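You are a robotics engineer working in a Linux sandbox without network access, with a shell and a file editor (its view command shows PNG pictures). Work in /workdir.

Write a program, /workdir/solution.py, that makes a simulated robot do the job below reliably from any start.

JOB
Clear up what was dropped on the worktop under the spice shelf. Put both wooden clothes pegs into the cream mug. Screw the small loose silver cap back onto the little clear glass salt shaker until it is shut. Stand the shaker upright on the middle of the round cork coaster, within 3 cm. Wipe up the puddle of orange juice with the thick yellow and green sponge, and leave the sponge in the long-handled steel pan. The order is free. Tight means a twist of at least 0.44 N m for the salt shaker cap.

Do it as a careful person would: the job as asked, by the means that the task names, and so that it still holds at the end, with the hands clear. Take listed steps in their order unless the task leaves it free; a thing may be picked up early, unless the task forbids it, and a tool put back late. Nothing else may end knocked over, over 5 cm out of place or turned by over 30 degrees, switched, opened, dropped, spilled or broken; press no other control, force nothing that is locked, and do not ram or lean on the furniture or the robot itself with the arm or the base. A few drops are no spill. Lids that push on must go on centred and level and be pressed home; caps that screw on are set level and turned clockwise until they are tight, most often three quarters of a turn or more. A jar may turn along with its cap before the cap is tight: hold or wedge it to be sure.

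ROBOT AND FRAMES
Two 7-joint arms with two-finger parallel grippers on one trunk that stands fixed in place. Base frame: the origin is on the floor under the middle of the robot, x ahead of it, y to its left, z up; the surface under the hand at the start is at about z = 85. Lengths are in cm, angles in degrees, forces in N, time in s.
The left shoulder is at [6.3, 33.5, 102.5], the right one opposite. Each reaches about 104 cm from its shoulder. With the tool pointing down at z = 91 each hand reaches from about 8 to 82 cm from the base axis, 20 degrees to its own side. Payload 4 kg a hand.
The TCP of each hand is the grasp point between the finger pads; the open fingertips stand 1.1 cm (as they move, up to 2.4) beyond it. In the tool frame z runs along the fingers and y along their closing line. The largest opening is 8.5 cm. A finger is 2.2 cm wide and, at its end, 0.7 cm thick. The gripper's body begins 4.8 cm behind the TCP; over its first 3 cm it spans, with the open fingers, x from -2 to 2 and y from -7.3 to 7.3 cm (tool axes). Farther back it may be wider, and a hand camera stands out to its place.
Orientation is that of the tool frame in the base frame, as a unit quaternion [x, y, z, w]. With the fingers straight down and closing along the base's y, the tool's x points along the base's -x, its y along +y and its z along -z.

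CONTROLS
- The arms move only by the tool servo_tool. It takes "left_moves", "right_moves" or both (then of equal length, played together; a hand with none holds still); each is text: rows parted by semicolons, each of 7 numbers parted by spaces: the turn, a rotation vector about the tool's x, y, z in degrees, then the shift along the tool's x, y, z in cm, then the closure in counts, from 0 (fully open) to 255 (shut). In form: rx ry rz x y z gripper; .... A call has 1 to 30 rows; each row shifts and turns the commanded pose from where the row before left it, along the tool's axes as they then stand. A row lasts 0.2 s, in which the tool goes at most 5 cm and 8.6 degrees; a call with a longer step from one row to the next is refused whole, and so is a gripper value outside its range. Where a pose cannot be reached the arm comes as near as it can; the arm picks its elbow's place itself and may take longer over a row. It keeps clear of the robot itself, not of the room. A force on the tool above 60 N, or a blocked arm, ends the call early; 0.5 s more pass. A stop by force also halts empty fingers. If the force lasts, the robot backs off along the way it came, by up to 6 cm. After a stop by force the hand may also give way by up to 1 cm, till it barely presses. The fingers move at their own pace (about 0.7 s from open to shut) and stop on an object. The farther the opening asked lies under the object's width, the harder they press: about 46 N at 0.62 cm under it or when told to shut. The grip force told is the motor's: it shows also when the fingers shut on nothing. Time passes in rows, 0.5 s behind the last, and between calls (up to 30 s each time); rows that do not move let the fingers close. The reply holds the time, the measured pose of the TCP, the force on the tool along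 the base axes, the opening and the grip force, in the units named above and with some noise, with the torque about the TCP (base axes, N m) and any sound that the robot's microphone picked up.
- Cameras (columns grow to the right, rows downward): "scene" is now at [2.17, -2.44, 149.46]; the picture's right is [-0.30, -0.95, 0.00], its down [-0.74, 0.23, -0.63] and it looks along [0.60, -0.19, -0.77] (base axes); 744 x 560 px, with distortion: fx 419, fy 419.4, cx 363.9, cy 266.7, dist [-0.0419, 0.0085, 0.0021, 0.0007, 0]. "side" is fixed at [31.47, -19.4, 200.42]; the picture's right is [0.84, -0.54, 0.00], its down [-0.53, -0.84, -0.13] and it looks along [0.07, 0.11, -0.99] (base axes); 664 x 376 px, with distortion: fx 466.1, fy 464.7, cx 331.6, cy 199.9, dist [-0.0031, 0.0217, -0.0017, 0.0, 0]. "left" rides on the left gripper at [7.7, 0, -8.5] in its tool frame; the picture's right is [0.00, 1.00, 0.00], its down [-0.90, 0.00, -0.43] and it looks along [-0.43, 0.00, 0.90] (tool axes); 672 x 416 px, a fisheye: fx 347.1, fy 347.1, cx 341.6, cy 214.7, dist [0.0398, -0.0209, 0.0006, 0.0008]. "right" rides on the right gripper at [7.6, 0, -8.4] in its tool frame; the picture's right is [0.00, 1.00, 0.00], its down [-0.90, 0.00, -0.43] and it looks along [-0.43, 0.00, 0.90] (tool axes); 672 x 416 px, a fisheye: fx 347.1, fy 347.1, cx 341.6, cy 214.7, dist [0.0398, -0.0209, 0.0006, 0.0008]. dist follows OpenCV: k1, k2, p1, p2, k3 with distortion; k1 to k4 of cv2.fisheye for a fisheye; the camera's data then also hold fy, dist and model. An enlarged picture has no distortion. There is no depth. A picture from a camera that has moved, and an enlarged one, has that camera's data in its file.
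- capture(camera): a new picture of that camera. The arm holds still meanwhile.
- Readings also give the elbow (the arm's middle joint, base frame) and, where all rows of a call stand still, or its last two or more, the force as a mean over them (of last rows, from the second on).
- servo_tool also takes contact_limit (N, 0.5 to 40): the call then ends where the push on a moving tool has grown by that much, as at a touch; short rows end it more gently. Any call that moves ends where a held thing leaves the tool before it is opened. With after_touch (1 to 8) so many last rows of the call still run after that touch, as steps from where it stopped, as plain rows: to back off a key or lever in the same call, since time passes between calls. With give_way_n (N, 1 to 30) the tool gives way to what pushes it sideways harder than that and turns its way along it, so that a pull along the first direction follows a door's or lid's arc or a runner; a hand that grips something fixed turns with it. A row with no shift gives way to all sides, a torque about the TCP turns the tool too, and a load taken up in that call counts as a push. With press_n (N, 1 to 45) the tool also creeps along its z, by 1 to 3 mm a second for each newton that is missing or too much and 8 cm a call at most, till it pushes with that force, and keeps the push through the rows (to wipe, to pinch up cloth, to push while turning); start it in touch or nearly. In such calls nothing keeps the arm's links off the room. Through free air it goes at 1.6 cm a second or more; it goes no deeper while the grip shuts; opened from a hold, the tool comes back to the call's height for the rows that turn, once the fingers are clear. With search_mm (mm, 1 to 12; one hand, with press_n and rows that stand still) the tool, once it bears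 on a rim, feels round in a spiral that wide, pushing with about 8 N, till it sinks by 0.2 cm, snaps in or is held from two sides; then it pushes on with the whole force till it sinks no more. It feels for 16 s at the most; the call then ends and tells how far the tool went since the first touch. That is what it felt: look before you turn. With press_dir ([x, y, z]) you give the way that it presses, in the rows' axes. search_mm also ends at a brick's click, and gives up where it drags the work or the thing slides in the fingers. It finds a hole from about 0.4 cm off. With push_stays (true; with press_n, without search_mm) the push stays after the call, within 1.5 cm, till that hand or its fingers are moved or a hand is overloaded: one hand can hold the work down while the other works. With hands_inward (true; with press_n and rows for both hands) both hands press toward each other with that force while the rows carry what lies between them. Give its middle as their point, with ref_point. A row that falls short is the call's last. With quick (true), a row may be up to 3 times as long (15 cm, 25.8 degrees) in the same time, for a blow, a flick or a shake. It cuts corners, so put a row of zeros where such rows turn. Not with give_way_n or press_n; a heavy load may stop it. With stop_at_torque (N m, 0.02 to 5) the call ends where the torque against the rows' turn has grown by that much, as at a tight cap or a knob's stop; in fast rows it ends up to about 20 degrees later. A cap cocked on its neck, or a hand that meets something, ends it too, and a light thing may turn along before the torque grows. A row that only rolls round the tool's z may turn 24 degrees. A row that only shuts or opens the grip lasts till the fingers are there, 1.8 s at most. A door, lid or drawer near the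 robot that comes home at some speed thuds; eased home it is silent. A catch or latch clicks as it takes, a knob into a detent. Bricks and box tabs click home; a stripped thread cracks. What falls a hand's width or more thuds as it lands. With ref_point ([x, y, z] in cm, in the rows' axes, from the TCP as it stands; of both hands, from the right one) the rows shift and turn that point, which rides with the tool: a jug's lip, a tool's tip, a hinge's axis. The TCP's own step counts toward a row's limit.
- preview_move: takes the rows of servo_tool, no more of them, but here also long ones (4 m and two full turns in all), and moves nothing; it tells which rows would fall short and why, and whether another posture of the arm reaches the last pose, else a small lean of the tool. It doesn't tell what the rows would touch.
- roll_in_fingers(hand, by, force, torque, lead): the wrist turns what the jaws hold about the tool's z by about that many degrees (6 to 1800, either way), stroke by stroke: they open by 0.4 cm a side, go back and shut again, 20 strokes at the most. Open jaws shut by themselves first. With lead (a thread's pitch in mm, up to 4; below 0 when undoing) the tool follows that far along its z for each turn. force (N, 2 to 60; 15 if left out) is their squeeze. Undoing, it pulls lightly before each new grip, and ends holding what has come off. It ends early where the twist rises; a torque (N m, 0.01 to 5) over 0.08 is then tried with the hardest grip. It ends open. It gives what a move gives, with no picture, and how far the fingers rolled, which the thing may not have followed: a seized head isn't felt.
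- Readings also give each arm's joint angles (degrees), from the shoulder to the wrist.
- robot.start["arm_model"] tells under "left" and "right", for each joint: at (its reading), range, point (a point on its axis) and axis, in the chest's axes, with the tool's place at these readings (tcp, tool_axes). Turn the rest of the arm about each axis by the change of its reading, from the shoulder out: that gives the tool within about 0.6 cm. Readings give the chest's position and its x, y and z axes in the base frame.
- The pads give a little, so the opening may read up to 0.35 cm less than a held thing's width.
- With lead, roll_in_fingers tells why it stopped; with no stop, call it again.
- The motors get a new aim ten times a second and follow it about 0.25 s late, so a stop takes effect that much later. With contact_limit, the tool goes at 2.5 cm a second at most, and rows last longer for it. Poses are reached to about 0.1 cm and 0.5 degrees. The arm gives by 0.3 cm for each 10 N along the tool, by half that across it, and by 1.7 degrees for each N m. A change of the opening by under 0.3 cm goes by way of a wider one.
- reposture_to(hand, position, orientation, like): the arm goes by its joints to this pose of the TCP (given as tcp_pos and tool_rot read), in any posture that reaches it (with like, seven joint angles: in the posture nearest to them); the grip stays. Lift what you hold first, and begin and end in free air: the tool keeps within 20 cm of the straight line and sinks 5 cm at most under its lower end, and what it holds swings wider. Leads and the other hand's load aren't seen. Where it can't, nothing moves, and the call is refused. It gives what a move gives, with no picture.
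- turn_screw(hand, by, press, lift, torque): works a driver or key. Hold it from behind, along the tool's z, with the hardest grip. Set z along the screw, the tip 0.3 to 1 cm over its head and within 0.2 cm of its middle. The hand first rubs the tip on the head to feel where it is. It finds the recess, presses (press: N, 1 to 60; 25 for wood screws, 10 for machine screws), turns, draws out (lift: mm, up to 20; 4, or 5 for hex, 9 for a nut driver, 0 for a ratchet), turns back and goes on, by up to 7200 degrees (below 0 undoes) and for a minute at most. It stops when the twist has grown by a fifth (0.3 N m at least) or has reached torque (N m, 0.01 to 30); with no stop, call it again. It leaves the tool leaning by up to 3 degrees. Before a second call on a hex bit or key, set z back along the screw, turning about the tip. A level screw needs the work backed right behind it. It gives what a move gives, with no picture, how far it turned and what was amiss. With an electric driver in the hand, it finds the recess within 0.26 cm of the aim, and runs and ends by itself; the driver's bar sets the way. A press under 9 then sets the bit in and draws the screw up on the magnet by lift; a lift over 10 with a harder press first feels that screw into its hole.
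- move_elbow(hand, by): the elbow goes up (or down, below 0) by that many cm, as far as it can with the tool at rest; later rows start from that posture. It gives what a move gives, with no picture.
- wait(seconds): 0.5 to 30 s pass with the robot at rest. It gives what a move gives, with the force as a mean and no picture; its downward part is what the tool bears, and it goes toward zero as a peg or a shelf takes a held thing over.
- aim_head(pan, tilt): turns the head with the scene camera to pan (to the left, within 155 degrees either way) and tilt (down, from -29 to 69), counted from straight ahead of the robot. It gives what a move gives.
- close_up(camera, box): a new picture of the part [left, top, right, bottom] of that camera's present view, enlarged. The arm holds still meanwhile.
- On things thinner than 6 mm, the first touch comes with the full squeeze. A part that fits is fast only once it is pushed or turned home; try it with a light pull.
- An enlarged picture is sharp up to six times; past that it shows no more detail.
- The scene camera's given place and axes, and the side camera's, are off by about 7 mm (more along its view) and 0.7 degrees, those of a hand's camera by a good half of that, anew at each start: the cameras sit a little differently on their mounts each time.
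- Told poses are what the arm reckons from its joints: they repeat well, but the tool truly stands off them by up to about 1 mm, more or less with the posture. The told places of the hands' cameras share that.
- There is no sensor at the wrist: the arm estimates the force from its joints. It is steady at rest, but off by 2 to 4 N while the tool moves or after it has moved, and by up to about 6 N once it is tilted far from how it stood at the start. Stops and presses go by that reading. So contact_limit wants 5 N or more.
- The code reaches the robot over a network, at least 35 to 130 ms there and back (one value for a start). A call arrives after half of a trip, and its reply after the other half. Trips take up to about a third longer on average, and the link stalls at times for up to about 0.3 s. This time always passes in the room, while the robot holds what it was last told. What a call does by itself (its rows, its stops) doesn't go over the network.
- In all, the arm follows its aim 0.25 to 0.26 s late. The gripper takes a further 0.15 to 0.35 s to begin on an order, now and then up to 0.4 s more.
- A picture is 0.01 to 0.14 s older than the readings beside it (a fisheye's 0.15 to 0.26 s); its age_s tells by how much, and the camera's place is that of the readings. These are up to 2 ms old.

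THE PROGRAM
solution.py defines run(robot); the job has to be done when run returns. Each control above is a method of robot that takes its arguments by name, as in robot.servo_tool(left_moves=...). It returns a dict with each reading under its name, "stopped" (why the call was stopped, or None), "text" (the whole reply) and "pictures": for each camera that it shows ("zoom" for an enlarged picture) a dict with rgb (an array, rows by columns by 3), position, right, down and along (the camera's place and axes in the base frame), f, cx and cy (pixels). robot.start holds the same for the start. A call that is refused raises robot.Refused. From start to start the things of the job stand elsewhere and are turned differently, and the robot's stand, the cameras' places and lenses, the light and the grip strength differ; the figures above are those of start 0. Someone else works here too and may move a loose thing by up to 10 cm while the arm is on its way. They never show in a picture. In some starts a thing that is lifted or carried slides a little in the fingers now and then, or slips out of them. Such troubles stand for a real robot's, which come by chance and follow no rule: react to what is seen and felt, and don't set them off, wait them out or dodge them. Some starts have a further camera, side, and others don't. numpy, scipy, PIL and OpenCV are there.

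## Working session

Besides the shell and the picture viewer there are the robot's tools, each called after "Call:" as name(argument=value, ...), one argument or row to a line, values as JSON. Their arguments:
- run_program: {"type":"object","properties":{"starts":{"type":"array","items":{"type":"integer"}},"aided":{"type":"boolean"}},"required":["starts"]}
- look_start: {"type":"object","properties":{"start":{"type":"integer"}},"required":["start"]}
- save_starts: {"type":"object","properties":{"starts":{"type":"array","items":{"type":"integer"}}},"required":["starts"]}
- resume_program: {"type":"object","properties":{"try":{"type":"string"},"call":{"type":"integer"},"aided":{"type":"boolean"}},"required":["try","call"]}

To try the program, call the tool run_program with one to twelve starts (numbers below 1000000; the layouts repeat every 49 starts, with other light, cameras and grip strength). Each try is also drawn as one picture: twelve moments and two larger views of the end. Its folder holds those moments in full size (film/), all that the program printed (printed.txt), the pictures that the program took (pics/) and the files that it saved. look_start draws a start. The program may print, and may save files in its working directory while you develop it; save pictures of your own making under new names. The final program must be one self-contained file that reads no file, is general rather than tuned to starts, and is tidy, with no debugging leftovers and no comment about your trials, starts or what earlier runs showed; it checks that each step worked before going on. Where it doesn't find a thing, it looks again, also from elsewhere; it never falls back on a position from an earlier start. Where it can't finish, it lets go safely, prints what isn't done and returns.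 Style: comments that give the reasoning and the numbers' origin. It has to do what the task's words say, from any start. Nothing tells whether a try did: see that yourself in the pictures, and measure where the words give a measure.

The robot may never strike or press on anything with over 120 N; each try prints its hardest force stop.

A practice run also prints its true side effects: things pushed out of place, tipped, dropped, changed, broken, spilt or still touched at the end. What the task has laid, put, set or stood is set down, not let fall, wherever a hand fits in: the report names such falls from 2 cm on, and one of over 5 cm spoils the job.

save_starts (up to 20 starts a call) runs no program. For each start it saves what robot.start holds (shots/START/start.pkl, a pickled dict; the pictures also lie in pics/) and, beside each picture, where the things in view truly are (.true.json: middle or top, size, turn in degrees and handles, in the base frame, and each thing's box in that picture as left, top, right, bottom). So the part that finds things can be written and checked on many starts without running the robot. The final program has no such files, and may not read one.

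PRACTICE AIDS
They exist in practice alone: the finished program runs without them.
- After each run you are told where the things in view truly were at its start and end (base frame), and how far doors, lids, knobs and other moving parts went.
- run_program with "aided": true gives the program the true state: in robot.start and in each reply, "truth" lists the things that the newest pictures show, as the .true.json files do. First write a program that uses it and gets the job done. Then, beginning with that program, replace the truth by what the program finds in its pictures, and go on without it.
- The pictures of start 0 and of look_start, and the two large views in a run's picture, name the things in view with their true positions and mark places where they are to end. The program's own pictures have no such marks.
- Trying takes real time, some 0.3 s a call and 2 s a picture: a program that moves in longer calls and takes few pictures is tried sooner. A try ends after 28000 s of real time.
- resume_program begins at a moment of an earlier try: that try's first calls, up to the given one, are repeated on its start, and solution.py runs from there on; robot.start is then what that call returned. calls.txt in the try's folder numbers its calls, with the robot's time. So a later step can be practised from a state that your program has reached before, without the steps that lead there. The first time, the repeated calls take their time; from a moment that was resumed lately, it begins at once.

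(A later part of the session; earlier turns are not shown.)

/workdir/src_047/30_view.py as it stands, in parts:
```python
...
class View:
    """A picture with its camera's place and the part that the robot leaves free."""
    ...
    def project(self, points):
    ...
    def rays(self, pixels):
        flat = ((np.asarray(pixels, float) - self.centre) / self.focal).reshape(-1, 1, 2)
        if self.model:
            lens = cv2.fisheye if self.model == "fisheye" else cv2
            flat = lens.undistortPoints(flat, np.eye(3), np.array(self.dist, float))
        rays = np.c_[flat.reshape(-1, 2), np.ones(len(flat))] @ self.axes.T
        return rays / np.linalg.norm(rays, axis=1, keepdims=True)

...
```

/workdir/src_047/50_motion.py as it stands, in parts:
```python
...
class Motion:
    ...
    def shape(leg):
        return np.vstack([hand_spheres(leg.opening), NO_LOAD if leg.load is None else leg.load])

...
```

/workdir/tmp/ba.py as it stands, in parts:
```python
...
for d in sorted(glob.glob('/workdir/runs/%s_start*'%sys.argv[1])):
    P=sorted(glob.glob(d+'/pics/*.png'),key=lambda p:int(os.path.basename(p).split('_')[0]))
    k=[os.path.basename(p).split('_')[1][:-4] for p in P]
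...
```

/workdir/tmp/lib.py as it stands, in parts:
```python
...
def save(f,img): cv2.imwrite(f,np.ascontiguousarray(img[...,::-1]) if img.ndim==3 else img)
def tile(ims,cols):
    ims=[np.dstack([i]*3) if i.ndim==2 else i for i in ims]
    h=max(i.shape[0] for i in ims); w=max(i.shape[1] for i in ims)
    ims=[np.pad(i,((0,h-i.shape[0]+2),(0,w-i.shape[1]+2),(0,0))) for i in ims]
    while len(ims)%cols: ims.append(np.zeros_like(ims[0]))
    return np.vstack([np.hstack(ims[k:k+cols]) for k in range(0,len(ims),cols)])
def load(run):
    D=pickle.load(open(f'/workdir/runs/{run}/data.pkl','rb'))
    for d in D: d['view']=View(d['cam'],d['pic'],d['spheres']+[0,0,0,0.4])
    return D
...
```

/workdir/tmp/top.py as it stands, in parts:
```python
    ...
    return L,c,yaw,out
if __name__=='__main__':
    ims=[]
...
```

```bash
cd /workdir/tmp; export OMP_NUM_THREADS=1; cat ../runs/050_start46/pics/045_zoom.json | head -c 700; echo; cat > un.py <<'E'
from lib import *
class Pics:
    """pictures of a run without log"""
    def __init__(s,run):
        s.dir='/workdir/runs/'+run
        s.files=sorted(glob.glob(s.dir+'/pics/*.png'),key=lambda p:int(os.path.basename(p).split('_')[0]))
        s.names=[os.path.basename(f)[:-4] for f in s.files]
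    def pic(s,name):
        f=s.dir+'/pics/'+name
        j=json.load(open(f+'.json')); j['rgb']=cv2.imread(f+'.png')[...,::-1]; return j
if __name__=='__main__':
    P=Pics(sys.argv[1]); ims=[]
    for n in P.names:
        k=int(n.split('_')[0])
        if int(sys.argv[2])<=k<=int(sys.argv[3]):
            p=P.pic(n); v=View('x',p,np.zeros((1,4))); im=cv2.resize(p['rgb'],(400,270),interpolation=cv2.INTER_AREA).astype(float); im=np.clip(im*90/im.mean(),0,255).astype(np.uint8).copy()
            r=v.rays(np.array(v.rgb.shape[1::-1])/2)[0]; c=v.position+r*(89-v.position[2])/r[2]
            if len(sys.argv)>4:
                u=v.project(np.r_[eval(sys.argv[4]),89])*[400,270]/v.rgb.shape[1::-1]
                if np.abs(u).max()<2000: cv2.circle(im,tuple(u.astype(int)),4,(255,0,255),1)
            cv2.putText(im,'%s %s'%(n,c[:2].round(1)),(3,14),0,0.5,(255,255,0),1); ims.append(im)
    save('/workdir/tmp/un.png',tile(ims,4))
E
python3 un.py 050_start46 45 92 56.2,1.2
```

```text
{"position": [2.16, -1.2, 149.08], "right": [-0.1528, -0.9883, 0.0], "down": [-0.7942, 0.1228, -0.595], "along": [0.5881, -0.0909, -0.8037], "f": 2253.4, "cx": 907.0, "cy": 63.6, "age_s": 0.038}
```

View /workdir/tmp/un.png

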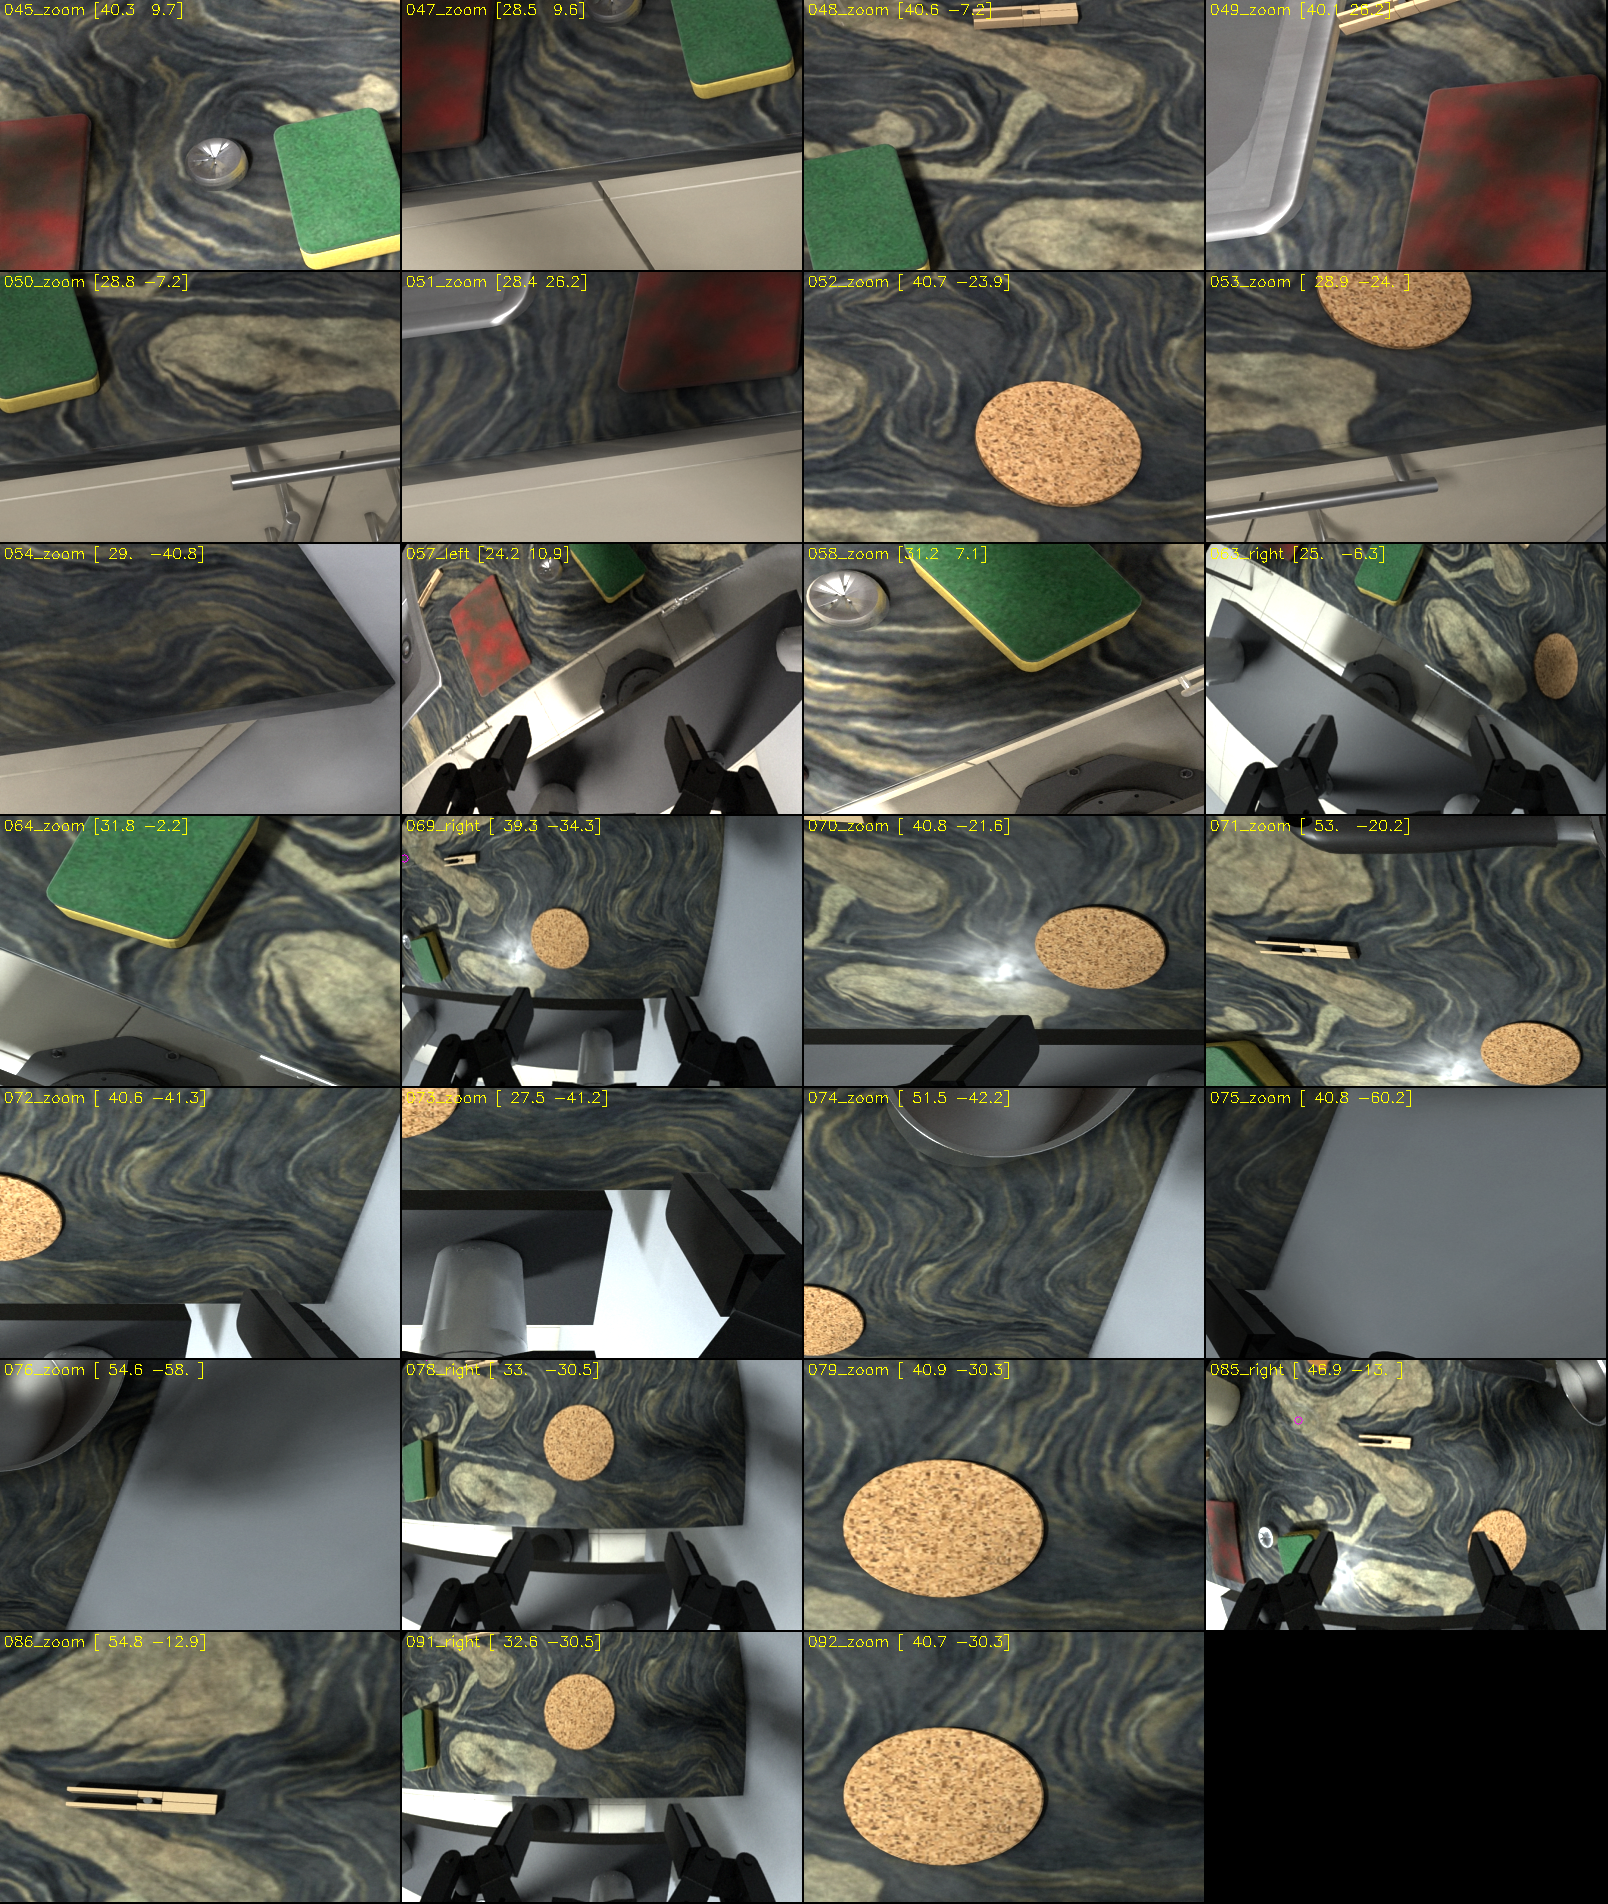

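```bash
cd /workdir/tmp; export OMP_NUM_THREADS=1; python3 -c "
import json
for s in (39,41,43,46,47,44,42): print(s,json.load(open('/workdir/runs/050_start%d/pics/000_scene.json'%s))['f'],json.load(open('/workdir/runs/050_start%d/pics/000_left.json'%s))['f'])"; python3 un.py 050_start39 7 45; cp un.png un39.png; for s in 41 43 47; do echo $s; awk '{printf "%s:%s:%s ", $1,$2,substr($4,1,3)}' ../runs/050_start$s/calls.txt | cut -d' ' -f60-150; ls ../runs/050_start$s/pics/*.png | sed 's/.*pics.//;s/.png//' | sort -n | sed -n 22,75p | tr '\n' ' '; echo; done
```

```text
39 395.4 347.1
41 325.9 347.1
43 367.2 347.1
46 313.4 347.1
47 339.9 347.1
44 380.6 347.1
42 419.2 347.1
41
60:114.6:clo 61:116.5:ser 62:120.3:ser 63:121.8:ser 64:123.2:ser 65:130.1:ser 66:130.3:cap 67:130.4:cap 68:130.7:clo 69:132.2:ser 70:136.7:ser 71:136.8:cap 72:136.9:cap 73:138.4:ser 74:140.0:ser 75:145.7:ser 76:146.8:ser 77:146.9:cap 78:147.4:clo 79:172.0:ser 80:175.4:ser 81:175.5:cap 82:175.7:cap 83:176.4:clo 84:178.3:ser 85:182.1:ser 86:183.5:ser 87:185.0:ser 88:192.0:ser 89:192.1:cap 90:192.3:cap 91:192.6:clo 92:194.1:ser 93:198.1:ser 94:198.2:cap 95:198.3:cap 96:199.8:ser 97:201.2:ser 98:202.3:ser 99:208.6:ser 100:208.7:cap 101:209.3:clo 102:222.2:ser 103:225.4:ser 104:225.5:cap 105:225.6:cap 106:228.1:ser 107:231.9:ser 108:233.4:ser 109:234.8:ser 110:238.6:ser 111:238.7:cap 112:238.8:cap 113:239.2:clo 114:240.6:ser 115:243.2:ser 116:247.4:ser 117:251.7:ser 118:255.9:ser 119:257.3:ser 120:261.2:ser 121:261.3:cap 122:261.5:cap 123:261.6:clo 124:266.5:ser 125:269.9:ser 126:270.0:cap 127:270.2:cap 128:271.5:ser 129:273.3:ser 130:275.2:ser 131:276.8:ser 132:277.8:ser 133:280.3:ser 134:280.4:cap 135:280.7:clo 136:280.9:clo 137:281.0:clo 138:281.2:clo 139:281.3:clo 140:281.5:clo 141:283.0:ser 142:283.1:cap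 143:284.6:ser 144:284.7:cap 145:286.2:ser 146:286.3:cap 147:288.8:ser 148:288.9:cap 149:290.4:ser 150:290.5:cap
040_left 042_left 044_zoom 046_zoom 047_zoom 049_left 050_zoom 056_left 057_zoom 062_right 063_zoom 070_scene 071_left 072_zoom 080_scene 081_left 082_zoom 085_left 086_scene 092_scene 093_zoom 097_scene 098_right 099_zoom 106_scene 107_right 108_zoom 111_right 112_scene 117_scene 118_zoom 122_scene 123_right 130_scene 131_right 132_zoom 141_scene 142_right 143_zoom 146_scene 147_right 154_scene 155_zoom 156_zoom 157_zoom 158_zoom 159_zoom 160_zoom 162_right 164_right 166_right 168_right 170_right 172_right 
43
60:123.7:cap 61:124.0:clo 62:125.5:ser 63:129.5:ser 64:129.6:cap 65:129.8:cap 66:131.2:ser 67:132.6:ser 68:137.7:ser 69:138.7:ser 70:138.8:cap 71:139.4:clo 72:164.9:ser 73:170.9:ser 74:171.0:cap 75:171.2:cap 76:171.8:clo 77:173.8:ser 78:177.6:ser 79:178.8:ser 80:180.2:ser 81:187.3:ser 82:187.4:cap 83:187.6:cap 84:187.9:clo 85:189.5:ser 86:193.6:ser 87:193.7:cap 88:193.9:cap 89:195.4:ser 90:196.8:ser 91:197.8:ser 92:204.5:ser 93:206.8:rep 94:206.9:cap 95:207.5:clo 96:233.5:ser 97:237.3:ser 98:237.4:cap 99:237.6:cap 100:239.9:ser 101:243.5:ser 102:245.1:ser 103:246.5:ser 104:248.0:ser 105:251.2:ser 106:252.2:ser 107:255.7:ser 108:255.8:cap 109:256.0:clo 110:256.1:clo 111:256.2:clo 112:256.4:clo 113:256.6:clo 114:256.7:clo 115:258.0:ser 116:258.1:cap 117:259.5:ser 118:259.6:cap 119:261.1:ser 120:261.2:cap 121:263.7:ser 122:263.8:cap 123:265.2:ser 124:265.4:cap 125:266.8:ser 126:266.9:cap 127:269.4:ser 128:271.4:ser 129:271.5:cap 130:273.0:ser 131:273.1:cap 132:274.6:ser 133:274.7:cap 134:277.0:ser 135:277.1:cap 136:278.6:ser 137:278.7:cap 138:280.2:ser 139:280.3:cap 140:284.1:rep 141:287.7:ser 142:289.7:rep 143:299.8:clo 144:303.5:ser 145:303.6:cap 146:303.8:clo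 147:307.0:ser 148:308.0:ser 149:339.4:ser 150:343.2:ser
042_left 044_left 047_zoom 049_zoom 050_zoom 052_left 053_zoom 060_scene 061_left 062_zoom 071_scene 072_left 073_zoom 076_left 077_scene 083_scene 084_zoom 088_scene 089_right 090_zoom 097_scene 098_right 099_zoom 102_right 103_scene 110_scene 111_zoom 115_scene 116_right 126_scene 127_zoom 128_zoom 129_zoom 130_zoom 131_zoom 132_zoom 134_right 136_right 138_right 140_right 142_right 144_right 148_left 150_left 152_left 154_left 156_left 158_left 163_zoom 166_left 167_zoom 173_scene 174_left 175_zoom 
47
60:106.9:ser 61:108.3:ser 62:114.6:ser 63:114.6:cap 64:114.7:cap 65:116.6:ser 66:121.0:ser 67:121.0:cap 68:121.1:cap 69:122.4:ser 70:124.0:ser 71:130.1:ser 72:131.1:ser 73:131.1:cap 74:131.8:clo 75:156.5:ser 76:162.2:ser 77:162.3:cap 78:162.4:cap 79:162.8:clo 80:164.5:ser 81:168.2:ser 82:169.4:ser 83:170.6:ser 84:173.7:ser 85:179.1:ser 86:181.1:rep 87:182.1:ser 88:182.1:cap 89:182.2:clo 90:182.3:clo 91:182.4:clo 92:182.5:clo 93:182.6:clo 94:182.7:clo 95:184.1:ser 96:184.2:cap 97:185.6:ser 98:185.7:cap 99:187.1:ser 100:187.2:cap 101:189.4:ser 102:189.5:cap 103:190.9:ser 104:191.0:cap 105:192.4:ser 106:192.5:cap 107:195.2:ser 108:197.2:ser 109:197.2:cap 110:198.6:ser 111:198.7:cap 112:200.1:ser 113:200.2:cap 114:202.4:ser 115:202.6:cap 116:204.0:ser 117:204.1:cap 118:205.5:ser 119:205.6:cap 120:208.6:ser 121:219.3:clo 122:219.8:clo 123:220.0:clo 124:220.4:clo 125:220.8:clo 126:221.2:clo 127:221.4:clo 128:221.7:clo 129:222.1:clo 130:222.5:clo 131:222.9:clo 132:223.3:clo 133:223.6:clo 134:223.9:clo 135:227.3:ser 136:227.3:cap 137:227.4:clo 138:228.5:ser 139:231.3:ser 140:232.3:ser 141:233.2:ser 142:233.3:cap 143:233.4:clo 144:233.5:clo 145:233.6:clo 146:233.7:clo 147:233.8:clo 148:233.9:clo 149:235.1:ser 150:235.1:cap
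039_left 041_left 044_zoom 046_zoom 047_zoom 048_zoom 049_zoom 050_zoom 051_zoom 052_zoom 053_zoom 054_zoom 055_zoom 058_right 059_zoom 065_scene 066_left 074_scene 075_left 079_left 080_scene 086_scene 087_zoom 091_scene 092_left 093_zoom 103_scene 104_zoom 105_zoom 106_zoom 107_zoom 108_zoom 109_zoom 111_right 113_right 115_right 117_right 119_right 122_right 125_left 127_left 129_left 131_left 134_left 136_left 138_zoom 140_zoom 141_zoom 142_zoom 143_zoom 144_zoom 145_zoom 146_zoom 147_zoom 
```

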